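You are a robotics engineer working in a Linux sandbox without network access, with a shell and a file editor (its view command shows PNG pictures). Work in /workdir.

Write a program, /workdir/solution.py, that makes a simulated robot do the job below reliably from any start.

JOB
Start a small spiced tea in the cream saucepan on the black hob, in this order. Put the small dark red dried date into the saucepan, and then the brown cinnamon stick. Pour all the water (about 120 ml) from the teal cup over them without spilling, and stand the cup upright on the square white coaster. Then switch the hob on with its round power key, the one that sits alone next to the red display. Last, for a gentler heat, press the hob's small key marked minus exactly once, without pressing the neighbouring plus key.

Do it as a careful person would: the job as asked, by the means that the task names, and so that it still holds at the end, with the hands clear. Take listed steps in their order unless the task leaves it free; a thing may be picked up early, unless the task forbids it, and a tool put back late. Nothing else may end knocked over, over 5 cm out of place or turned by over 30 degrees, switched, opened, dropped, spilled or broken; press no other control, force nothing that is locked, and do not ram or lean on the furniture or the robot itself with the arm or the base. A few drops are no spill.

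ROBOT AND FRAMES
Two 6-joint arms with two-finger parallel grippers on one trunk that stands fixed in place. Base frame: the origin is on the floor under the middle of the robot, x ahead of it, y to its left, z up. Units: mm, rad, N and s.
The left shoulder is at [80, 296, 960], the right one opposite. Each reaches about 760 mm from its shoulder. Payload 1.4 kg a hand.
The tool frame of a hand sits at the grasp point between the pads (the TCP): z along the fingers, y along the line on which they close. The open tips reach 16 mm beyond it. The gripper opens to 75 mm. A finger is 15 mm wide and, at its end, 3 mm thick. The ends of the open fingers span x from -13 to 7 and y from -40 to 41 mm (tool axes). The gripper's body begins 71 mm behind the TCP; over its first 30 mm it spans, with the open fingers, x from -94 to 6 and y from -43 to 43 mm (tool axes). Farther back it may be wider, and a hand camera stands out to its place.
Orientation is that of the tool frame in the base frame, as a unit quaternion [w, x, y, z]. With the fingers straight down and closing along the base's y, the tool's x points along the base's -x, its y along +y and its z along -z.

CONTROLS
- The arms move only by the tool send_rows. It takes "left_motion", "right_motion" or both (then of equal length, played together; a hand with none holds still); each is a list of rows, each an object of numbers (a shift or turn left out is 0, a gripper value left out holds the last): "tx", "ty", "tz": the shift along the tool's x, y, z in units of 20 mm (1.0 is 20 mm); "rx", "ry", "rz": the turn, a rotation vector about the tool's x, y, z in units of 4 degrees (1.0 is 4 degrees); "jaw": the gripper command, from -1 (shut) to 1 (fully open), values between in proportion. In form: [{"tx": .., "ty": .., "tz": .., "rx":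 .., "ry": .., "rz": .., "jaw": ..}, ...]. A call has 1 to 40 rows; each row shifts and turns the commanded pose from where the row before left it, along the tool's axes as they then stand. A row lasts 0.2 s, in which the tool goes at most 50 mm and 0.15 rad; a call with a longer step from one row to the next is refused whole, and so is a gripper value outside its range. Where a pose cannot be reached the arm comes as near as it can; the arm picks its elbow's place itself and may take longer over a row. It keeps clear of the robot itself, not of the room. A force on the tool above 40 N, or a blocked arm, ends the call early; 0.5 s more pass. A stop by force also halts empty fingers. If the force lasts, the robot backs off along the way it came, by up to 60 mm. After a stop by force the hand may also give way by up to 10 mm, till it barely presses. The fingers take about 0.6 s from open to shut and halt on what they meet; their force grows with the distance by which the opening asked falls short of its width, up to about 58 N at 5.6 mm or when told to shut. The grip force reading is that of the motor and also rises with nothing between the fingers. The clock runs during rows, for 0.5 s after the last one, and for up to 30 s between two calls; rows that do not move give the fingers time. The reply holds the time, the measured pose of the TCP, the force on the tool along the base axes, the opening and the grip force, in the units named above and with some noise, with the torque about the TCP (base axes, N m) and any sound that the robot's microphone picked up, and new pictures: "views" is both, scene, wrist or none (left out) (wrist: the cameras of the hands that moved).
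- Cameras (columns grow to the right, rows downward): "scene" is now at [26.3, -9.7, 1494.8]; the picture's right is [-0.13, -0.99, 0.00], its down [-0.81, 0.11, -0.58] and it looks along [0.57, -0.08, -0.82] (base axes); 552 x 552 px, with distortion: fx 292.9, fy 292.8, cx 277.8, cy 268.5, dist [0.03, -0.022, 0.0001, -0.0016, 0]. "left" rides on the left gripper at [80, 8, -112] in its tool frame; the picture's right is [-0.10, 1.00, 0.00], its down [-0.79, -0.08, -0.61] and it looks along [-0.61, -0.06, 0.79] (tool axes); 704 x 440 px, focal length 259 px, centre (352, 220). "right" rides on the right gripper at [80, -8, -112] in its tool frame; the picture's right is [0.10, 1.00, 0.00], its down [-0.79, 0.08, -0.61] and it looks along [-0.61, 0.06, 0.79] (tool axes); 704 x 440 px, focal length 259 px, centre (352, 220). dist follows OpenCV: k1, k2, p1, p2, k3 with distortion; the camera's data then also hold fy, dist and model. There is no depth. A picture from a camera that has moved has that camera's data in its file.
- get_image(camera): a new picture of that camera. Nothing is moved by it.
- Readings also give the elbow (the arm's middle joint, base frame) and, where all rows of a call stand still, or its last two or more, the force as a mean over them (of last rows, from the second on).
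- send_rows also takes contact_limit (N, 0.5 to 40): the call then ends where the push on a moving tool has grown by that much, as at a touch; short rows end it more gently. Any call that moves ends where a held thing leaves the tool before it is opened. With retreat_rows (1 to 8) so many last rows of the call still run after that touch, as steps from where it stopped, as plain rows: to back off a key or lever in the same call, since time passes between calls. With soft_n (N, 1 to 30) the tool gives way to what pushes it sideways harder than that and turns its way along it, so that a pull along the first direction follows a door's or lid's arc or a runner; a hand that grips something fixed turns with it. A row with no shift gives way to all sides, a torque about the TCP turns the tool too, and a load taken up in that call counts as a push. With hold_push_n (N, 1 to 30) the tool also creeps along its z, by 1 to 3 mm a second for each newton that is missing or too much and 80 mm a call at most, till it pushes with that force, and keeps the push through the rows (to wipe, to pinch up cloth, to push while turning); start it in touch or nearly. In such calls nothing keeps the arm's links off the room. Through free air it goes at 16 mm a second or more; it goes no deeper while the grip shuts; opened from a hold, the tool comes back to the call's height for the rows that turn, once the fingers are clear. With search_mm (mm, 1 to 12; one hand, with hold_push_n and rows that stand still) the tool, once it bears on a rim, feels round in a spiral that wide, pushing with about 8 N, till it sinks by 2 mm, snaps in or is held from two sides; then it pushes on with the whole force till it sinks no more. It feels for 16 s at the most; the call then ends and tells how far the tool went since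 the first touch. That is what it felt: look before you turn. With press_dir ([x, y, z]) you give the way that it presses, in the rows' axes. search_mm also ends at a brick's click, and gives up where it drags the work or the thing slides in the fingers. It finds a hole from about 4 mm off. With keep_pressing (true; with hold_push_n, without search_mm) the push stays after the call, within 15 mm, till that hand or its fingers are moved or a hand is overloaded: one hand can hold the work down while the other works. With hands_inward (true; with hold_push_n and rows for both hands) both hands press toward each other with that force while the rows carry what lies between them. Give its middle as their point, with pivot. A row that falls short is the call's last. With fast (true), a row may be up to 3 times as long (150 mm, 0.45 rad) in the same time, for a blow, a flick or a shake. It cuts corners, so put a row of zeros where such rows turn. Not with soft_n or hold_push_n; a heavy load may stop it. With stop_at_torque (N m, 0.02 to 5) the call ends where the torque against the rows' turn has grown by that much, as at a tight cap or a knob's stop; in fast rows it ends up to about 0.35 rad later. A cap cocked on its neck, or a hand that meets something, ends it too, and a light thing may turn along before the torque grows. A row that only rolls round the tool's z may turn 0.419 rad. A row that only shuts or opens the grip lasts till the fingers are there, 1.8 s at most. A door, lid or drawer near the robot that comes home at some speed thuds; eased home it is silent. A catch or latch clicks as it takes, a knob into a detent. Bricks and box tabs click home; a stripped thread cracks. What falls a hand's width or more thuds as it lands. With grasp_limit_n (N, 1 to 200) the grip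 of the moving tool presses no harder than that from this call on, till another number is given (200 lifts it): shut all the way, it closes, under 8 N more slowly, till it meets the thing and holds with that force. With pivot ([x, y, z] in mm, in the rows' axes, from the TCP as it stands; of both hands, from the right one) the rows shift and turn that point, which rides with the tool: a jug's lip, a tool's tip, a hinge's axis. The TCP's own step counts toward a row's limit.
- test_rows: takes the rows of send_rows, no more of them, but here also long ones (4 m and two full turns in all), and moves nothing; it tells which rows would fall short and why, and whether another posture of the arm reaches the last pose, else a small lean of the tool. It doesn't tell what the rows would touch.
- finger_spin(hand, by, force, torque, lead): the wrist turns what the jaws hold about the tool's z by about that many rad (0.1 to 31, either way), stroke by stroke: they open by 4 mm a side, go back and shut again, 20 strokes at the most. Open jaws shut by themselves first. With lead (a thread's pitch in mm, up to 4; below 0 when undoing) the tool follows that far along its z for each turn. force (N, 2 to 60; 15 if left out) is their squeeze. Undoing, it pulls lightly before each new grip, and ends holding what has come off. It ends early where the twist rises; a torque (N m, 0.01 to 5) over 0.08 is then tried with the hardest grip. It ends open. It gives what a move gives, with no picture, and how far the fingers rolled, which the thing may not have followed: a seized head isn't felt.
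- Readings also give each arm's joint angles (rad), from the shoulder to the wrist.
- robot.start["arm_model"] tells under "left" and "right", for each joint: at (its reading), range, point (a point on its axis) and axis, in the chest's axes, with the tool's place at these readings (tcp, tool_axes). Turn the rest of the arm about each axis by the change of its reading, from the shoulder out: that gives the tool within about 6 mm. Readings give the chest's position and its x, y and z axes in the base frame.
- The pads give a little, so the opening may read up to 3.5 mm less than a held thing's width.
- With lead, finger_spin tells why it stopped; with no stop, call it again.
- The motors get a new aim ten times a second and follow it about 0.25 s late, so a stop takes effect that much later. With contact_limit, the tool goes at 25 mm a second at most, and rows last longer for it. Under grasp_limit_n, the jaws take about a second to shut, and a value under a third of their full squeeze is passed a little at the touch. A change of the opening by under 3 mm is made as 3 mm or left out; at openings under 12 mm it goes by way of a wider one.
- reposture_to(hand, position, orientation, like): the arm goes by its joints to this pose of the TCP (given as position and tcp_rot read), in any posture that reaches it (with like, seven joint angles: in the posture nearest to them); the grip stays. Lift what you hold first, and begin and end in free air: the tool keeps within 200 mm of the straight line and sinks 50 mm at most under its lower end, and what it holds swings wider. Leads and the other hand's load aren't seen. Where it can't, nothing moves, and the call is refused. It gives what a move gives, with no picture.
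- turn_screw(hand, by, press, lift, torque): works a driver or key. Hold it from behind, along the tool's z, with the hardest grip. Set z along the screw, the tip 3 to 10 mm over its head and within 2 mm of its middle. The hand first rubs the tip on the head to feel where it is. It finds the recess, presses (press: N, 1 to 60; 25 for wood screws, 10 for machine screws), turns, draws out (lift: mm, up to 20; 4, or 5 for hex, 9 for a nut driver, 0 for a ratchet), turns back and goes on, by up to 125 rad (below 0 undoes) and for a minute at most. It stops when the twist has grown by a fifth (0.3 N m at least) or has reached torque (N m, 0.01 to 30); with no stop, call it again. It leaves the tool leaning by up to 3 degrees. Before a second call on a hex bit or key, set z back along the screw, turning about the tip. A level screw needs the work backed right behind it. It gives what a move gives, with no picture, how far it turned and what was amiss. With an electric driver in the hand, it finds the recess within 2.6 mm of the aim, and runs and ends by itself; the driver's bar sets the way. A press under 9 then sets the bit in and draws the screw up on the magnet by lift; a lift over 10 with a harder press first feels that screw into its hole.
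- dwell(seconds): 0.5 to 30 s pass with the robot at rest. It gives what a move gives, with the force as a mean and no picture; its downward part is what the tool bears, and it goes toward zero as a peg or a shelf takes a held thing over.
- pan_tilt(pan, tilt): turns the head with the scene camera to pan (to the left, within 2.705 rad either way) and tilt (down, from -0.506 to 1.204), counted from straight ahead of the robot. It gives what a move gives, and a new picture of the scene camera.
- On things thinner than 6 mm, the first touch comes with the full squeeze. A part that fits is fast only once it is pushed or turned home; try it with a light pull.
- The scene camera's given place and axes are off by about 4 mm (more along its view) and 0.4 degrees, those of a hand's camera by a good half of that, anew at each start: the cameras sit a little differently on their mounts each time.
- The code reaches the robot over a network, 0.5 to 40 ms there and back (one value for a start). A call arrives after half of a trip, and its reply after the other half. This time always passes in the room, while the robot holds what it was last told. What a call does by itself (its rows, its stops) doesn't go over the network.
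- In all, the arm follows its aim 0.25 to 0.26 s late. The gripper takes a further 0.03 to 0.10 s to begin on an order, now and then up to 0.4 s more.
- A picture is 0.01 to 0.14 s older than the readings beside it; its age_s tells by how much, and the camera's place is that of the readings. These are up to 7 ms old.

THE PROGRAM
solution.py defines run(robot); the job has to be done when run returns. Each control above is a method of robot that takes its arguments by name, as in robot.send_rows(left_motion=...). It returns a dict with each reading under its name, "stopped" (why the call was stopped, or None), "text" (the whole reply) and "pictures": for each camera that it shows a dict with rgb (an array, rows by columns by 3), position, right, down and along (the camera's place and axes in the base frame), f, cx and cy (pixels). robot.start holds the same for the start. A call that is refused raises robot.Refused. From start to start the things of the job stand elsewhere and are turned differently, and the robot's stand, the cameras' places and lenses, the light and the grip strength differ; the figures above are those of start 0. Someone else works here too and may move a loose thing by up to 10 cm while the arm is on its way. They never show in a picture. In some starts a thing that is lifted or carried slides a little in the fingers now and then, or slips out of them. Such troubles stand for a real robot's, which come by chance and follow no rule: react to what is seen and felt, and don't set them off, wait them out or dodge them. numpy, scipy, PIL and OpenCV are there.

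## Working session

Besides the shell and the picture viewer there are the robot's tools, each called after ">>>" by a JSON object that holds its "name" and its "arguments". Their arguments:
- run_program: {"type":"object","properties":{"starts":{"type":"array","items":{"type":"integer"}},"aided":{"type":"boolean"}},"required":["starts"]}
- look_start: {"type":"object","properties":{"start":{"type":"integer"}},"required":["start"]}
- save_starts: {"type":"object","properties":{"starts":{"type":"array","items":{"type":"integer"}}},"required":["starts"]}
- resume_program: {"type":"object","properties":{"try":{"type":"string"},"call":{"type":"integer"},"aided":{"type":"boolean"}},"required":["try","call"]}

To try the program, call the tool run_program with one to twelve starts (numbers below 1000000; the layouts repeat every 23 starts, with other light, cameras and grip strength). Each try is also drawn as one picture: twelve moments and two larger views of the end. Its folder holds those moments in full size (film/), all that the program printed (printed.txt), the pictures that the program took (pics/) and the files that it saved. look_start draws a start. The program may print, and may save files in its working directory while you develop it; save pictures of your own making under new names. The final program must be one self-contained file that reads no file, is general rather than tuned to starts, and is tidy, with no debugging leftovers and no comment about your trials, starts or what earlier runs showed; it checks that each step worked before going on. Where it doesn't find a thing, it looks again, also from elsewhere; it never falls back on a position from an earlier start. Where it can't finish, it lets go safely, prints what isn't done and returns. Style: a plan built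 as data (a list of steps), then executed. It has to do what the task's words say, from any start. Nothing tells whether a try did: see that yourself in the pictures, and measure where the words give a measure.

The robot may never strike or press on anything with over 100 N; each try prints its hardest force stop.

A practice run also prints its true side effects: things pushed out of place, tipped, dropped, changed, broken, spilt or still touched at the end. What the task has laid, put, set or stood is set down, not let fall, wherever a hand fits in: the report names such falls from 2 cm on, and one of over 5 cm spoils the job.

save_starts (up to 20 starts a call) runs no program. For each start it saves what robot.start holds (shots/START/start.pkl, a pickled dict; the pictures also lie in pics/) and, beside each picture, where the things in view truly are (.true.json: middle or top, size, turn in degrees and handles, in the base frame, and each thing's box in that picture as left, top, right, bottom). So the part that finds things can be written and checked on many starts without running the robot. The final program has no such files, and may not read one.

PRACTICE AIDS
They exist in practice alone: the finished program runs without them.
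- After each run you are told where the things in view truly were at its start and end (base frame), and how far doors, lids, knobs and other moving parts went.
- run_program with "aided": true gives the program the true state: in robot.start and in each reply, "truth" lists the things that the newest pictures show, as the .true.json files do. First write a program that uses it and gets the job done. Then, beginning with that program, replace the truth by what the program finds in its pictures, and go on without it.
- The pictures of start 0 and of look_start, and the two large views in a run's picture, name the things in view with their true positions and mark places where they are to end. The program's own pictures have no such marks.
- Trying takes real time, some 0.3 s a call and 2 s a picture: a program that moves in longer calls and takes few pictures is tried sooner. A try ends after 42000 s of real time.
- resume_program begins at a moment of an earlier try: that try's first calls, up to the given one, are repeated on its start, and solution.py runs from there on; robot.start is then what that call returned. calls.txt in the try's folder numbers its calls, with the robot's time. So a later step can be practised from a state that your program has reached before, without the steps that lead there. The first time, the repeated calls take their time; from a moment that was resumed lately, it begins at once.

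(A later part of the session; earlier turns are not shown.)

```bash
cd /workdir && ls && ls dev dev/src runs && wc -l dev/src/*.py && cat dev/build.sh
```

```text
dev
pics
runs
shots
solution.py
start0
view
dev:
base.py
build.sh
camerr.py
col.py
e1.py
e2.py
e3.py
errm.py
fake.py
feas.py
fit1.py
fk1.py
fric.py
hooks.py
lib.py
mont.py
pf1.py
pf2.py
pnp0.py
poses.pkl
src
t1.py
t2.py
t3.py
t4.py
t5.py
t6.py
t7.py
tab.py
truthlib.py
v2.py
v3.py
v4.py
v5.py
vis0.py
x_cup.py

dev/src:
10_head.py
20_arm.py
30_see.py
40_space.py
50_world.py
60_hand.py
70_job.py
80_cup.py
90_run.py

runs:
003_start3
004_start10
005_start1
005_start22
005_start3
006_start0
007_start0
008_start10
  139 dev/src/10_head.py
  133 dev/src/20_arm.py
  258 dev/src/30_see.py
  135 dev/src/40_space.py
  355 dev/src/50_world.py
  114 dev/src/60_hand.py
  200 dev/src/70_job.py
  132 dev/src/80_cup.py
   37 dev/src/90_run.py
 1503 total
#!/bin/sh
# build.sh [dev [extra.py]]
cd /workdir
python3 - "$@" <<'P'
import sys,glob
s='\n\n\n'.join(open(f).read().strip('\n') for f in sorted(glob.glob('dev/src/*.py')))+'\n'
s=s.replace('\n\n\n    # ----','\n\n    # ----')
if len(sys.argv)>1:
    s+=open('dev/truthlib.py').read()+open('dev/hooks.py').read()+''.join(open(f).read() for f in sys.argv[2:])
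open('solution.py','w').write(s)
P
python3 -c "import ast;ast.parse(open('solution.py').read())" && wc -l solution.py
```

```bash
cd /workdir && cat dev/src/10_head.py dev/src/20_arm.py
```

```text
"""Start a spiced tea: date and cinnamon into the pan, water over them, cup on its coaster, hob on, minus once.

The arms' readings are some degrees off, so every picture refines one estimate that holds both the places of
the things and the errors of the joints and cameras. Poses and routes are searched against that estimate.
Units are mm, rad and N, in the base frame unless a name says otherwise.
"""
from dataclasses import dataclass

import cv2
import numpy as np
from scipy.linalg import block_diag
from scipy.ndimage import gaussian_filter1d, map_coordinates
from scipy.spatial.transform import Rotation

DEG = np.pi / 180
X, Y, Z = np.eye(3)


class Failed(Exception):
    """A step cannot be done."""


    """Something went amiss that another attempt may put right."""


# ---------------------------------------------------------------- geometry

def turn(axis, angle):
    """Rotation matrices about the coordinate axis number `axis`."""
    angle = np.asarray(angle, float)
    i, j = (axis + 1) % 3, (axis + 2) % 3
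    out = np.zeros(angle.shape + (3, 3))
    out[..., axis, axis] = 1
    out[..., i, i] = out[..., j, j] = np.cos(angle)
    out[..., j, i] = np.sin(angle)
    out[..., i, j] = -out[..., j, i]
    return out


def rotation(vector):
    return cv2.Rodrigues(np.array(vector, float))[0]


def rotation_vector(matrix):
    return Rotation.from_matrix(matrix).as_rotvec()


def norm(vectors):
    return np.linalg.norm(vectors, axis=-1)


def excess(value, limit=0.0):
    return np.maximum(value - limit, 0)


def circle(radius, z, count=40):
    angle = np.arange(count) * 2 * np.pi / count
    return np.c_[radius * np.cos(angle), radius * np.sin(angle), np.full(count, float(z))]


def lathe(*profile, count=40):
    """Points on a body of revolution, from (radius, height) pairs."""
    return np.concatenate([circle(radius, z, count) for radius, z in profile])


def corners(xs, ys, zs):
    return np.array([[x, y, z] for x in xs for y in ys for z in zs], float)


def line(start, end, spacing):
    start, end = np.array(start, float), np.array(end, float)
    return np.linspace(start, end, int(np.ceil(norm(end - start) / spacing)) + 1)


def pointing(heading, lean, side=0.0, roll=0.0):
    """A tool orientation: fingers down and camera behind, then leant towards `heading`, aside, and rolled."""
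    return turn(2, heading) @ turn(1, np.pi - lean) @ turn(0, side) @ turn(2, roll)


# ---------------------------------------------------------------- the things and the hand

HOB_HALF, HOB_HEIGHT = np.array([145.0, 175.0]), 48.0
KEYS = {"minus": (-100.0, -140.0, 49.5), "plus": (-50.0, -140.0, 49.5), "power": (100.0, -140.0, 49.5)}
KEY_RADIUS = 10.5
DISPLAY = np.array([25.0, -140.0, 49.0])
PAN_RADIUS, PAN_HEIGHT, PAN_FLOOR = 95.0, 76.5, 4.0
CUP_FOOT, CUP_RIM, CUP_HEIGHT = 27.0, 35.0, 100.0
COASTER_HALF, COASTER_HEIGHT = 45.0, 4.0
KETTLE_HANDLE = np.array([[62, 0, 190], [95, 0, 170], [112, 0, 135], [104, 0, 82]], float)


@dataclass(frozen=True)
class Kind:
    """What a thing looks like. Shapes stand on z = 0 and are long along x."""
    shape: np.ndarray       # points whose convex hull is its outline
    colour: object          # score of white-balanced r, g, b: high on the thing
    level: float            # that score's threshold
    sure: float = 0.75      # the overlap of patch and outline at which it counts as found
    rough: float = 0.8      # how far the real outline may be from the shape
    fringe: float = 0.0     # the pixels by which its colour ends short of its outline
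    period: float = 0.0     # the turn after which it looks the same again; 0 if it is round
    black: tuple = ()       # points beside the outline that have to look black


KINDS = {
    "pan": Kind(lathe((92.8, 10.4), (PAN_RADIUS, PAN_HEIGHT), count=60),
                lambda r, g, b: np.minimum(r, g) - b - excess(r - g, 0.08), 0.11),
    "cup": Kind(lathe((CUP_FOOT, 0), (CUP_RIM, CUP_HEIGHT)),
                lambda r, g, b: np.minimum(g, b) - r - excess(r, 0.55), 0.17, sure=0.7, fringe=-0.5),
    "coaster": Kind(corners((-COASTER_HALF, COASTER_HALF), (-COASTER_HALF, COASTER_HALF), (COASTER_HEIGHT,)),
                    lambda r, g, b: np.minimum(b - r + 0.25 * (b - 1.3), b - 1), 0.13, period=np.pi / 2),
    "date": Kind(lathe(*[(np.cos(a), 1 + np.sin(a)) for a in np.linspace(-1.4, 1.4, 9)], count=20) * (14.5, 10.5, 9),
                 lambda r, g, b: (r - g - 2 * excess(g - b) - excess(r, 1.0)) / (0.3 + g), 0.2,
                 sure=0.5, rough=0.5, fringe=0.9, period=np.pi),
    "stick": Kind(lathe((6, -35), (6, 35), count=12)[:, ::-1] + 6 * Z,
                  lambda r, g, b: np.minimum(r - g, 2.2 * (g - b)), 0.13, sure=0.5, rough=0.6, period=np.pi),
    "jug": Kind(lathe((54, 0), (68, 240)),
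                lambda r, g, b: np.minimum(g, b) - r - excess(0.45 - r) - excess(b, 1.25), 0.07, sure=0.7, rough=4.0),
    "kettle": Kind(np.concatenate([KETTLE_HANDLE + offset for offset in corners((-7, 7), (-12, 12), (0,))]),
                   lambda r, g, b: np.minimum(g - b, 3 * (r - g)), 0.38,
                   sure=0.6, rough=4.0, period=2 * np.pi, black=tuple(circle(25, 210, 8))),
}
JOB_THINGS = ("hob", "pan", "date", "stick", "cup", "coaster")
WIDTHS = {"date": 21.0, "stick": 12.0, "cup": 62.0}     # where they are taken
GLOW = Kind(np.zeros((0, 3)), lambda r, g, b: np.minimum(r - g, r - 0.3), 0.25)

PLATFORM = (160.0, 425.0, 895.0)   # the robot's own: half length, half width, height
OPEN = 75.0
TIP = np.array([-5.0, 0.0, 16.0])
FINGER = np.array([[3, 0, 16], [3, 3, 16], [-13, 0, 16], [-13, 3, 16], [8, 0, -66], [8, 23, -56], [8, 23, -66],
                   [-95, 0, -54], [-95, 23, -56], [-95, 23, -66]], float)
RAILS = corners((-94, 6), (-43, 43), (-66, -88))


def fingers(opening):
    return [(FINGER + Y * opening / 2) * (1, side, 1) for side in (-1, 1)]


# ---------------------------------------------------------------- arms

class Kinematics:
    """Closed-form kinematics of one arm, with the lengths taken from the robot's own arm model."""
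    SQUARE = np.array([0, 0, np.pi / 2, 0, np.pi / 2, 0])
    TOOL = turn(1, np.pi / 2)
    LEAST_ELBOW = 0.44

    def __init__(self, model, chest):
        self.live = [i for i, (low, high) in enumerate(model["range"]) if high > low]
        at, limits, axes = (np.array(model[key], float)[self.live] for key in ("at", "range", "axis"))
        points = np.vstack([np.array(model["point"])[self.live], model["tcp"]]) + chest
        for i in range(6):
            step = rotation(axes[i] / norm(axes[i]) * (self.SQUARE[i] - at[i]))
            points[i + 1:] = (points[i + 1:] - points[i]) @ step.T + points[i]
            axes[i + 1:] = axes[i + 1:] @ step.T
        self.sign = np.sign(axes.sum(axis=1))
        self.low, self.high = limits.T + [[0.03], [-0.03]]
        self.low[2] = self.LEAST_ELBOW
        self.base = points[0] * (1, 1, 0)
        flat = (points - self.base) * (1, 0, 1)
        centre = np.array([flat[4, 0], 0, flat[5, 2]])
        self.shoulder, self.upper, self.fore = flat[1], flat[2] - flat[1], flat[3] - flat[2]
        self.link, self.hand = centre[0] - flat[3, 0], flat[6] - centre

    def chain(self, q):
        """The points (shoulder, elbow, wrist, wrist centre, TCP) and the frames of wrist link and tool."""
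        a = (np.asarray(q) - self.SQUARE) * self.sign
        frame = turn(2, a[..., 0])
        points = [self.base + frame @ self.shoulder]
        for i, length in ((1, self.upper), (2, self.fore), (3, self.link * X)):
            frame = frame @ turn(1, a[..., i])
            points.append(points[-1] + frame @ length)
        hand = frame @ turn(2, a[..., 4]) @ turn(0, a[..., 5])
        return points + [points[-1] + hand @ self.hand], frame, hand @ self.TOOL

    def pose(self, q):
        points, _, tool = self.chain(q)
        return points[-1], tool

    def joints(self, position, tool):
        """Joint angles for tool poses, and by how much each pose is out of reach."""
        hand = tool @ self.TOOL.T
        centre = position - hand @ self.hand - self.base
        swing = np.arctan2(centre[..., 1], centre[..., 0])
        m = turn(2, -swing) @ hand
        pitch = np.arctan2(-m[..., 2, 0], m[..., 0, 0])
        out = norm(centre[..., :2]) - self.link * np.cos(pitch) - self.shoulder[0]
        up = centre[..., 2] + self.link * np.sin(pitch) - self.shoulder[2]
        upper, fore, span = norm(self.upper), norm(self.fore), np.hypot(out, up)
        bend = np.arccos(np.clip((span ** 2 - upper ** 2 - fore ** 2) / (2 * upper * fore), -1, 1))
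        shoulder = np.arctan2(out, up) - np.arctan2(fore * np.sin(bend), upper + fore * np.cos(bend))
        elbow = bend - np.arctan2(self.fore[0], self.fore[2])
        a = np.stack([swing, shoulder, elbow, pitch - shoulder - elbow, np.arcsin(np.clip(m[..., 1, 0], -1, 1)),
                      np.arctan2(-m[..., 1, 2], m[..., 1, 1])], axis=-1)
        return a * self.sign + self.SQUARE, excess(span, upper + fore)


STILL = {"tx": 0.0}


class Arm:
    """Drives one arm along paths of motor angles and makes up for the friction and sag of its soft joints."""
    FRICTION = np.array([0.2, 0.55, 0.5, 0.4, 0.35, 0.35]) * DEG
    BACKLASH = 0.25 * DEG
    ROW_SHIFT, ROW_TURN, MOST_ROWS = 36.0, 0.125, 39

    def __init__(self, robot, name):
        self.robot, self.name = robot, name
        self.kin = Kinematics(robot.start["arm_model"][name], np.array(robot.start["chest position"]))
        self.q = np.array(robot.start[name + "_joint angles"])[self.kin.live]
        self.aim = self.q               # the angles last commanded
        self.seen_at = self.q           # the angles at the last picture
        self.way = np.zeros(6)          # to which side each joint last moved, -1 to 1
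        self.sag = np.zeros(6)          # what the command has to lead by in free air, friction apart
        self.held = None
        self.take(robot.start)
        (position, tool), lens = self.kin.pose(self.q), Picture(robot.start["pictures"][name]).stated
        self.lens = Camera(tool.T @ (lens.position - position), tool.T @ lens.axes, lens.focal, lens.centre)

    def take(self, reply):
        q = np.array(reply[self.name + "_joint angles"])[self.kin.live]
        self.way = np.clip(self.way + (q - self.q) / self.BACKLASH, -1, 1)
        self.q, self.opening, self.reply = q, reply[self.name + "_gripper_width"], reply

    def send(self, rows, **options):
        self.take(self.robot.send_rows(**{self.name + "_motion": rows}, **options))
        return self.reply["stopped"] or ("out of reach" in self.reply["text"] and "out of reach")

    def aims(self, path, pace):
        """Commands, one per row, that take the joints through the waypoints."""
        steps = [self.aim - self.sag - self.FRICTION * self.way]
        for goal in path:
            position, tool = self.kin.pose(np.linspace(steps[-1], goal, 9))
            turns = rotation_vector(tool[:-1].transpose(0, 2, 1) @ tool[1:])
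            rows = 8 * max(norm(np.diff(position, axis=0)).max() / self.ROW_SHIFT, norm(turns).max() / self.ROW_TURN)
            steps += list(np.linspace(steps[-1], goal, int(rows / pace) + 2)[1:])
        way, aims = self.way, []
        for before, after in zip([self.q] + steps[1:], steps[1:]):
            way = np.clip(way + (after - before) / (0.12 * DEG), -1, 1)
            aims.append(np.clip(after + self.sag + self.FRICTION * way, self.kin.low - 0.02, self.kin.high + 0.02))
        return np.array(aims)

    def rows(self, aims):
        """The rows that take the command from each of these motor angles to the next."""
        position, tool = self.kin.pose(aims)
        back = tool[:-1].transpose(0, 2, 1)
        shifts = (back @ np.diff(position, axis=0)[..., None])[..., 0] / 20
        turns = rotation_vector(back @ tool[1:]) / (4 * DEG)
        rows = []
        for row in np.c_[shifts, turns]:
            parts = int(max(norm(row[:3]) / 2.45, norm(row[3:]) / 2.1)) + 1
            rows += [dict(zip(("tx", "ty", "tz", "rx", "ry", "rz"), (row / parts).tolist()))] * parts
        return rows

    def follow(self, path, pace=1.0, touching=False, **options):
        """Go through waypoints of motor angles. Returns why the arm stopped early, if it did."""
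        aims = self.aims(path, pace)
        rows = self.rows(np.vstack([self.aim, aims]))
        for first in range(0, len(rows), self.MOST_ROWS):
            stopped = self.send(rows[first:first + self.MOST_ROWS] + [STILL], **options)
            if stopped:
                self.aim = self.q + self.sag
                return stopped
        self.aim = aims[-1]
        if not touching:
            self.sag = self.aim - self.q - self.FRICTION * self.way
        return None

    def grip(self, opening, force=200):
        """Set the jaws and give them time to get there."""
        return self.send([{"jaw": 2 * float(np.clip(opening, 0, OPEN)) / OPEN - 1}] * 2, grasp_limit_n=force)
```

```bash
cd /workdir && cat dev/src/30_see.py
```

```text
# ---------------------------------------------------------------- pictures

class Camera:
    """A pinhole camera; the columns of `axes` are its right, down and along."""

    def __init__(self, position, axes, focal, centre):
        self.position, self.axes, self.focal, self.centre = position, axes, focal, centre

    def depth(self, points):
        return (points - self.position) @ self.axes[:, 2]

    def project(self, points):
        local = (points - self.position) @ self.axes
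        return local[..., :2] / np.maximum(local[..., 2:], 5) * self.focal + self.centre

    def on_level(self, pixels, z):
        """Where the rays through pixels meet the height z; far off for rays that never do."""
        flat = (np.asarray(pixels, float) - self.centre) / self.focal
        rays = flat @ self.axes[:, :2].T + self.axes[:, 2]
        return self.position + rays * (z - self.position[2]) / np.minimum(rays[..., 2:], -1e-3)


@dataclass
class Patch:
    """A part of a picture that has a thing's colour."""
    outline: np.ndarray     # convex
    worktop: float          # the share of the pixels round it that show the worktop
    whole: bool             # whether the robot hides none of it

    @property
    def size(self):
        return np.sqrt(cv2.contourArea(self.outline))


class Picture:
    """One undistorted picture, its colours divided by the beige of the worktop and walls."""

    def __init__(self, data):
        focal, centre = np.array([data["f"], data.get("fy", data["f"])]), np.array([data["cx"], data["cy"]]) - 0.5
        rgb = np.ascontiguousarray(data["rgb"])
        if data.get("dist") is not None:
            lens = np.array([[focal[0], 0, centre[0]], [0, focal[1], centre[1]], [0, 0, 1]])
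            rgb = cv2.undistort(rgb, lens, np.array(data["dist"], float))
        axes = Rotation.from_matrix(np.array([data["right"], data["down"], data["along"]]).T).as_matrix()
        self.stated = Camera(np.array(data["position"], float), axes, focal, centre)
        image = cv2.GaussianBlur(rgb.astype(np.float32), (0, 0), 0.7)
        r, g, b = sample = image[::3, ::3].reshape(-1, 3).T + 1
        beige = (g > 90) & (r < 248) & (abs(np.log(r / g) - 0.06) < 0.12) & (abs(np.log(g / b) - 0.12) < 0.14)
        white = np.median(sample[:, beige], axis=1) if beige.sum() > 200 else np.array([170.0, 160.0, 142.0])
        self.image = image / white.astype(np.float32)
        self.size = np.array(image.shape[1::-1])
        self.border = hull(corners((0, self.size[0] - 1), (0, self.size[1] - 1), (0,))[:, :2])
        self.scores = {}

    def score(self, kind):
        if kind.colour not in self.scores:
            self.scores[kind.colour] = kind.colour(*self.image.transpose(2, 0, 1)).astype(np.float32)
        return self.scores[kind.colour]

    def blank(self):
        return np.zeros(self.image.shape[:2], np.uint8)

    def patches(self, kind, hidden):
        """The patches of a thing's colour, each alone and also joined with its smaller neighbours."""
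        mask = ((self.score(kind) > kind.level) & (hidden == 0)).astype(np.uint8)
        count, labels, stats, _ = cv2.connectedComponentsWithStats(cv2.morphologyEx(mask, cv2.MORPH_OPEN, disc(1)))
        found = []
        for label in np.flatnonzero(stats[1:, 4] >= 8) + 1:
            left, top, width, height, _ = stats[label]
            window = np.s_[max(top - 8, 0):top + height + 8, max(left - 8, 0):left + width + 8]
            patch = (labels[window] == label).astype(np.uint8)
            near, covered = cv2.dilate(patch, disc(3)) > 0, hidden[window] > 0
            r, g, b = self.image[window][(cv2.dilate(patch, disc(6)) > 0) & ~near & ~covered].T
            worktop = (g > 0.5) & (abs(r - g) < 0.13 * g) & (b > 0.85 * g)
            pixels = hull(np.argwhere(patch)[:, ::-1] + (window[1].start, window[0].start))
            found.append(Patch(hull(np.vstack(pixels[:, None] + circle(0.5 + kind.fringe, 0, 8)[:, :2])),
                               worktop.sum() / max(len(worktop), 1), not (near & covered).any()))
        middles, sizes = np.array([middle(p.outline) for p in found]), np.array([p.size for p in found])
        for patch, at in zip(found[:], middles):
            group = np.flatnonzero((norm(middles - at) < 1.3 * patch.size) & (sizes <= patch.size))
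            if len(group) > 1:
                found.append(Patch(hull(np.vstack([found[i].outline for i in group])), patch.worktop,
                                   all(found[i].whole for i in group)))
        return found

    def silhouette(self, camera, points):
        """The part of a convex shape's outline that lies in the picture, or None."""
        area, part = cv2.intersectConvexConvex(hull(camera.project(points)), self.border)
        return hull(part[:, 0]) if area > 5 else None

    def edges(self, kind, pixels, normals, reach):
        """How far along each outward normal the thing's colour ends; NaN where no clear edge shows."""
        steps = np.arange(-reach - 3, reach + 3.1, 0.5)
        profile = sample_at(self.score(kind), pixels[:, None] + normals[:, None] * steps[:, None])
        drop = -gaussian_filter1d(profile, 2.0, axis=1, order=1, mode="nearest") * 8
        best = (drop * np.exp(-0.5 * (steps / reach) ** 2))[:, 6:-6].argmax(axis=1) + 6
        rows = np.arange(len(pixels))
        for _ in range(2):
            best = best + np.stack([drop[rows, best + shift] for shift in (-1, 0, 1)]).argmax(axis=0) - 1
        before, peak, after = (drop[rows, best + shift] for shift in (-1, 0, 1))
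        offset = steps[best] + 0.25 * (before - after) / np.minimum(before - 2 * peak + after, -1e-6)
        return np.where((peak > 0.55 * kind.level) & (peak >= before) & (peak >= after), offset + kind.fringe, np.nan)

    def top_view(self, camera, centre, frame, half, step):
        """The picture resampled on a level patch round `centre`, whose axes are those of `frame`."""
        xs, ys = np.meshgrid(*(np.arange(-h, h + step / 2, step) for h in half))
        pixels = camera.project(centre + np.dstack([xs, ys, 0 * xs]) @ frame.T)
        return cv2.remap(self.image, pixels.astype(np.float32), None, cv2.INTER_LINEAR)

    def ring(self, camera, centre, reach):
        """The pixel at the middle of the key's white ring that lies within `reach` of `centre`, or None."""
        step, half = 0.5, KEY_RADIUS + 5
        blur = max(1.0, 0.9 * camera.depth(centre) / camera.focal[0])
        grid = np.arange(-half, half + step / 2, step)
        radius = np.hypot(*np.meshgrid(grid, grid))
        pattern = np.exp(-0.5 * ((radius - KEY_RADIUS) / blur) ** 2) + 0.6 * np.exp(-0.5 * (radius / 4) ** 2)
        view = self.top_view(camera, centre, np.eye(3), (half + reach,) * 2, step)[..., 1:].mean(axis=2)
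        match = cv2.matchTemplate(np.minimum(view, np.median(view) + 0.45), pattern.astype(np.float32),
                                  cv2.TM_CCOEFF_NORMED)
        _, best, _, at = cv2.minMaxLoc(match)
        shift = np.array(at) * step - reach
        return camera.project(centre + np.r_[shift, 0]) if best > 0.5 and abs(shift).max() < reach - step else None


def disc(radius):
    return cv2.getStructuringElement(cv2.MORPH_ELLIPSE, (2 * radius + 1,) * 2)


def sample_at(image, pixels, outside=0.0):
    return map_coordinates(image, [pixels[..., 1], pixels[..., 0]], order=1, cval=outside, output=float)


def hull(pixels):
    return cv2.convexHull(np.clip(pixels, -5000, 5000).astype(np.float32))[:, 0]


def paint(mask, pixels):
    """Fill the convex hull of the pixels."""
    cv2.fillConvexPoly(mask, hull(pixels).round().astype(np.int32), 1)
    return mask


def middle(polygon):
    moments = cv2.moments(polygon)
    return np.array([moments["m10"], moments["m01"]]) / moments["m00"] if moments["m00"] else polygon.mean(axis=0)


def long_axis(polygon):
    moments = cv2.moments(hull(polygon - polygon.mean(axis=0)))
    return 0.5 * np.arctan2(2 * moments["mu11"], moments["mu20"] - moments["mu02"])


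def overlap(first, second):
    """Intersection over union of two convex polygons."""
    if first is None or second is None:
        return 0.0
    areas = cv2.contourArea(first), cv2.contourArea(second)
    common = min(max(cv2.intersectConvexConvex(first, second)[0], 0), *areas)
    return common / max(sum(areas) - common, 1e-6)


def outline(camera, points, count):
    """Evenly spaced places on the outline of a convex shape: weights that mix its points, and outward normals."""
    pixels = camera.project(points)
    behind = cv2.convexHull(pixels.astype(np.float32), returnPoints=False)[:, 0]
    ahead = np.roll(behind, -1)
    sides = pixels[ahead] - pixels[behind]
    ends = np.cumsum(norm(sides))
    at = (np.arange(count) + 0.5) / count * ends[-1]
    side = np.searchsorted(ends, at)
    part = 1 - (ends[side] - at) / norm(sides[side])
    depth = np.maximum(camera.depth(points), 5)
    near, far = (1 - part) / depth[behind[side]], part / depth[ahead[side]]
    weights = np.zeros((count, len(points)))
    weights[np.arange(count), behind[side]] = near / (near + far)
    weights[np.arange(count), ahead[side]] = far / (near + far)
    return weights, sides[side][:, ::-1] * (1, -1) / norm(sides[side])[:, None]


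# ---------------------------------------------------------------- estimate

@dataclass
class Sighting:
    """Points of one thing that were seen at pixels, each measured along one direction of the picture."""
    name: str
    points: np.ndarray      # in the thing's own frame
    pixels: np.ndarray
    normals: np.ndarray
    noise: float            # of each point alone, in pixels
    shift: float = 0.3      # of all of them together
    swell: float = 0.0      # of the outline's thickness

    @classmethod
    def of_spot(cls, name, point, pixel, noise):
        return cls(name, np.array([point] * 2), np.array([pixel] * 2), np.eye(2), noise, 0.0)


class Estimate:
    """A Gaussian over named blocks of numbers, refined by a robust iterated Kalman step."""

    def __init__(self):
        self.mean, self.cov, self.blocks = np.zeros(0), np.zeros((0, 0)), {}

    def __getitem__(self, name):
        return self.mean[self.blocks[name]]

    def __contains__(self, name):
        return name in self.blocks

    def copy(self):
        other = Estimate()
        other.mean, other.cov, other.blocks = self.mean.copy(), self.cov.copy(), dict(self.blocks)
        return other

    def reset(self, name, mean, spread):
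        if name not in self.blocks:
            self.blocks[name] = np.arange(len(spread)) + len(self.mean)
            self.mean, self.cov = np.pad(self.mean, (0, len(spread))), np.pad(self.cov, (0, len(spread)))
        self.fade(name, 0.0, spread)
        self.mean[self.blocks[name]] = mean

    def fade(self, name, keep, spread):
        """Forget all but the part `keep` of a block that varies about zero by `spread`."""
        block = self.blocks[name]
        self.mean[block] *= keep
        self.cov[block] *= keep
        self.cov[:, block] *= keep
        self.loosen(name, np.sqrt(1 - keep ** 2) * np.asarray(spread))

    def loosen(self, name, spread):
        self.cov[self.blocks[name], self.blocks[name]] += np.square(spread)

    def refined(self, names, misses, noise, shared, guess):
        """The estimate near `guess` that also explains `misses(estimate)`, which depend on the named blocks."""
        new, used = guess.copy(), np.concatenate([self.blocks[name] for name in names])
        steps = 1e-3 * np.sqrt(self.cov[used, used]) + 1e-9
        trust = None
        for _ in range(6):
            miss, slope = misses(new), np.zeros((len(noise), len(self.mean)))
            for index, step in zip(used, steps):
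                new.mean[index] += step
                slope[:, index] = (misses(new) - miss) / step
                new.mean[index] -= step
            expected = slope @ self.cov @ slope.T + shared
            if trust is None:
                trust = 1 / (1 + miss ** 2 / (expected.diagonal() + noise ** 2) / 4) ** 2
            for _ in range(3):
                inverse = np.linalg.inv(expected + np.diag(noise ** 2 / trust))
                pull = inverse @ (slope @ (new.mean - self.mean) - miss)
                trust = 1 / (1 + (noise / trust * pull / 2) ** 2)
            before, new.mean = new.mean, self.mean + self.cov @ slope.T @ pull
            if abs(slope @ (new.mean - before)).max() < 0.2:
                break
        new.cov = self.cov - self.cov @ slope.T @ inverse @ slope @ self.cov
        new.cov = (new.cov + new.cov.T) / 2
        return new
```

```bash
cd /workdir && cat dev/src/40_space.py dev/src/60_hand.py
```

```text
# ---------------------------------------------------------------- planning

def search(cost, low, high, rounds=22, size=110, start=None):
    """The cheapest parameters that an evolution finds from a box of first guesses, and their cost."""
    random = np.random.default_rng(0)
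    low, high = np.array(low, float), np.array(high, float)
    points = random.uniform(low, high, (6 * size, len(low)))
    if start is not None:
        points[0] = start
    costs = cost(points)
    for done in range(rounds):
        best = np.argsort(costs)[:int(size * (0.4 - 0.25 * done / rounds))]
        points, costs = points[best], costs[best]
        a, b, c = random.integers(len(points), size=(3, size))
        new = points[np.minimum(a, b)] + random.uniform(0.2, 1.0, (size, 1)) * (points[b] - points[c])
        new = np.clip(new + 0.002 * (high - low) * random.normal(size=new.shape), low, high)
        points, costs = np.vstack([points, new]), np.r_[costs, cost(new)]
    return points[costs.argmin()], costs.min()


def spheres(radius, spacing, *points):
    """Rows of (x, y, z, radius) along a chain of points."""
    centres = np.concatenate([line(a, b, spacing) for a, b in zip(points, points[1:])])
    return np.c_[centres, np.full(len(centres), radius)]


def hand_spheres(opening):
    parts = [spheres(12, 18, (-83, -32, -77), (-5, -32, -77), (-5, 32, -77), (-83, 32, -77), (-83, -32, -77)),
             spheres(30, 24, (-44, 0, -100), (-44, 0, -195)),
             spheres(12, 14, (-15, 0, -125), (80, 0, -125)), spheres(19, 16, (87, -8, -121), (87, 8, -121))]
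    for f in fingers(opening):
        parts += [spheres(0, 12, f[0], f[4]), spheres(0, 12, f[2], f[7]),
                  spheres(0, 13, f[1], f[5], f[8], f[3]), spheres(0, 16, f[[1, 3]].mean(0), f[[5, 8]].mean(0))]
    return np.concatenate(parts)


def solid(aside, above):
    """Signed distance to an upright body, from the distances beside it and above its top."""
    return np.hypot(excess(aside), excess(above)) + np.minimum(np.maximum(aside, above), 0)


def post(foot, low_radius, top_radius, height):
    def distance(x, y, z):
        radius = low_radius + (top_radius - low_radius) * np.clip((z - foot[2]) / height, 0, 1)
        return solid(np.hypot(x - foot[0], y - foot[1]) - radius, z - foot[2] - height)
    return distance


def block(foot, frame, half, height):
    def distance(x, y, z):
        along = [abs((x - foot[0]) * axis[0] + (y - foot[1]) * axis[1]) - h for axis, h in zip(frame.T, half)]
        return solid(solid(*along), z - foot[2] - height)
    return distance


def pot(foot):
    def distance(x, y, z):
        aside = np.hypot(x - foot[0], y - foot[1]) - PAN_RADIUS
        return np.minimum(solid(abs(aside + 1.5) - 1.5, z - foot[2] - PAN_HEIGHT), solid(aside, z - foot[2] - PAN_FLOOR))
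    return distance


class Space:
    """The room that one arm has with a given opening and load. All joint angles here are true ones."""
    LINKS = np.linspace(0, 1, 8)[:, None]

    def __init__(self, world, arm, opening=None, load=None, without=()):
        self.kin, self.level = arm.kin, world.level
        error = world.errors(arm, arm.q, 0)
        self.low, self.high = arm.kin.low + excess(error), arm.kin.high - excess(-error)
        self.obstacles = [distance for name, distance in world.obstacles() if name not in without]
        self.hand = hand_spheres(arm.opening if opening is None else opening)
        if arm.held and load is None:
            load = arm.held.name, *world.in_hand(arm), 0.0
        if load:
            name, origin, frame, slack = load
            points = KINDS[name].shape[::max(len(KINDS[name].shape) // 26, 1)] @ frame.T + origin
            self.hand = np.vstack([self.hand, np.c_[points, np.full(len(points), -slack)]])

    def gaps(self, q):
        """How near hand and arm come to the things, and how near to the worktop."""
        (_, elbow, wrist, centre, tcp), _, tool = self.kin.chain(q)
        hand = self.hand[:, :3] @ np.swapaxes(tool, -1, -2) + tcp[..., None, :]
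        links = wrist[..., None, :] + (elbow - wrist)[..., None, :] * self.LINKS
        points = np.concatenate([hand, links, centre[..., None, :]], axis=-2)
        radii = np.r_[self.hand[:, 3], np.full(len(self.LINKS) + 1, 42.0)]
        x, y, z = np.moveaxis(points, -1, 0).astype(np.float32, order="C")
        nearest = np.min([distance(x, y, z) for distance in self.obstacles], axis=0)
        own = np.hypot(x - self.kin.base[0], y - self.kin.base[1])[..., :len(self.hand)].min(axis=-1) - 90
        return np.minimum((nearest - radii).min(axis=-1), own), (z - self.level - radii).min(axis=-1)

    def strain(self, q, far=0.0):
        """What it costs to be near or past the ends of the joints' ranges, or out of reach by `far`."""
        room = np.minimum(q - self.low, self.high - q)
        return 20 * far + (3000 * excess(-room) + 30 * excess(0.12 - room)).sum(axis=-1)

    def cost(self, q, far, margin, floor=None):
        """Strain, plus the lack of `margin` from the things and of `floor` (else `margin`) from the worktop."""
        total = self.strain(q, far)
        near = total < 400
        gap, height = self.gaps(q[near])
        lack = excess(np.maximum(margin - gap, (margin if floor is None else floor) - height))
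        total[near] += np.minimum(3 * lack + 12 * excess(lack, 0.6 * margin), 400)
        total[~near] += 400
        return total

    def pose_cost(self, position, tool, margin, floor=None):
        return self.cost(*self.kin.joints(position, tool), margin, floor)

    def route(self, start, goal, margin, extra=None):
        """Waypoints from start to goal that keep the margin, or near the ends the gap that the ends have."""
        ends = np.array([start, goal])
        end_gaps, end_places = np.minimum(*self.gaps(ends)), self.kin.pose(ends)[0]

        def measure(vias, steps):
            nodes = np.concatenate([np.broadcast_to(start, (len(vias), 1, 6)), vias.reshape(len(vias), -1, 6),
                                    np.broadcast_to(goal, (len(vias), 1, 6))], axis=1)
            legs, parts = np.diff(nodes, axis=1), (np.arange(steps) + 0.5) / steps
            q = (nodes[:, :-1, None] + legs[:, :, None] * parts[:, None]).reshape(len(vias), -1, 6)
            away = norm(self.kin.pose(q)[0][:, :, None] - end_places)
            wanted = np.minimum((end_gaps - 2 + 0.25 * away).min(axis=2), margin)
            lack = excess(wanted - np.minimum(*self.gaps(q))) + (extra(q) if extra else 0)
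            return lack.max(axis=1), lack.mean(axis=1) + 2 * norm(legs * (2, 2, 1.5, 1, 1, 0.6)).sum(axis=1)

        best, least = np.zeros(0), measure(np.zeros((1, 0)), 60)[0][0]
        for count in (1, 2):
            if least > 1:
                low = np.tile(np.maximum(ends.min(axis=0) - 0.7, self.low + 0.03), count)
                high = np.tile(np.minimum(ends.max(axis=0) + 0.7, self.high - 0.03), count)
                vias, _ = search(lambda v: sum(measure(v, 24 // (count + 1))), low, high, 10 + 6 * count, 50)
                lack = measure(vias[None], 40)[0][0]
                best, least = (vias, lack) if lack < least else (best, least)
        if least > 0.6 * margin:
            raise Again("no free way was found")
        return [*best.reshape(-1, 6), goal]
# ---------------------------------------------------------------- moving and looking with one hand

class Hand:
    """Moves one arm in true joint angles and poses, as the world's estimate has them."""
    REST = np.array([-1.2, -0.35, 1.65, 1.2, np.pi / 2, 0.0])
    TALLEST = 270   # over the worktop: no thing on it is taken to reach so high

    def __init__(self, world, arm):
        self.world, self.arm, self.kin = world, arm, arm.kin
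        self.calibrated = self.resting = False

    @property
    def q(self):
        return self.world.joints(self.arm)

    @property
    def pose(self):
        return self.world.tool(self.arm)

    def space(self, **options):
        return Space(self.world, self.arm, **options)

    def joints(self, position, tool):
        return self.kin.joints(position, tool)[0]

    def go(self, path, pace=1.0, within=None, **options):
        """Follow waypoints; with `within`, nudge on till the tool is that near the last one."""
        arm, self.resting = self.arm, False
        for _ in range(4):
            way = np.clip(arm.way + (path[-1] - [self.q, *path][-2]) / arm.BACKLASH, -1, 1)
            stopped = arm.follow([q - self.world.errors(arm, q, way) for q in path], pace, **options)
            self.check_hold()
            if stopped:
                raise Again(f"the {arm.name} arm was stopped: {stopped}")
            (position, tool), (wanted, wanted_tool) = self.pose, self.kin.pose(path[-1])
            if within is None or max(norm(position - wanted), 80 * norm(rotation_vector(tool.T @ wanted_tool))) < within:
                break
            path = path[-1:]

    def glide(self, position, tool, pace=1.0, **options):
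        """Take the tool to a pose in a straight line."""
        start, start_tool = self.pose
        swivel, parts = rotation_vector(start_tool.T @ tool), int(norm(position - start) / 35) + 1
        path = [self.joints(start + (position - start) * t, start_tool @ rotation(swivel * t))
                for t in np.arange(1, parts + 1) / parts]
        self.go(path, pace, **options)

    def rise(self, height, pace=1.0):
        """Go up, keeping the tool's turn if the arm can, else by the shoulder alone."""
        position, tool = self.pose
        if self.space().strain(*self.kin.joints(position + height * Z, tool)) < 10:
            self.glide(position + height * Z, tool, pace)
        else:
            self.go([raised(self.q, height / norm((position - self.kin.base)[:2]))], pace)

    def travel(self, goal, margin=35, extra=None, **options):
        self.go(self.space().route(self.q, goal, margin, extra), **options)

    def check_hold(self):
        """Notice when what the hand held is no longer between the fingers."""
        arm = self.arm
        if arm.held and arm.opening < 0.5 * WIDTHS[arm.held.name]:
            name = arm.held.name
            self.world.let_go(arm)
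            self.world.forget(name)
            raise Again(f"the {name} slipped out of the fingers")

    def rest(self):
        """Fold the arm up and aside, out of the head's view."""
        if not self.resting:
            self.travel(self.REST, 45)
            self.resting = True

    def unfold_blind(self):
        """Go to rest before anything has been seen: straight up, and then round above everything."""
        self.rise(150)
        self.go([np.r_[self.q[0], self.REST[1:]], self.REST])
        self.resting = True

    def look(self):
        return self.world.look(self.arm)

    def look_at(self, target, distance, roll=None, floor=60, avoid=None):
        """Go where the camera has a clear, steep view of the target, and look."""
        space, lens, now = self.space(), self.arm.lens, self.q
        along = np.arange(25.0, 300, 9)[:, None]

        def cost(q):
            position, tool = self.kin.pose(q)
            ray = position + tool @ lens.position - target
            length, pixel = norm(ray), lens.project(np.einsum("nji,nj->ni", tool, target - position))
            sight = target + along * (ray / length[:, None])[:, None]
            clear = np.min([gap(*sight.transpose(2, 0, 1)) for gap in space.obstacles], axis=(0, 2))
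            total = space.cost(q, 0, 50, floor) + 0.1 * abs(length - distance) + 3 * excess(14 - clear)
            total += 0.1 * norm((pixel - lens.centre * (1, 0.5)) * (0.6, 1.5)) + 40 * excess(0.9 - ray[:, 2] / length)
            if avoid is not None:
                total += 0.3 * excess(120 - norm(ray + target - avoid))
            return total + 1.5 * norm(q - now) + (0 if roll is None else 25 * abs(q[:, 5] - roll))

        self.travel(search(cost, space.low, space.high, 30)[0], 45)
        return self.look()

    def calibrate(self):
        """Learn the arm's errors from two high views of what the head has seen."""
        if not self.calibrated:
            for roll in (0.7, -0.7):
                self.look_at(self.world.middle(), 400, roll, self.TALLEST)
            self.calibrated = True


def raised(q, angle):
    """The same posture with the shoulder turned up."""
    return q - np.array([0, angle, 0, 0, 0, 0])
```

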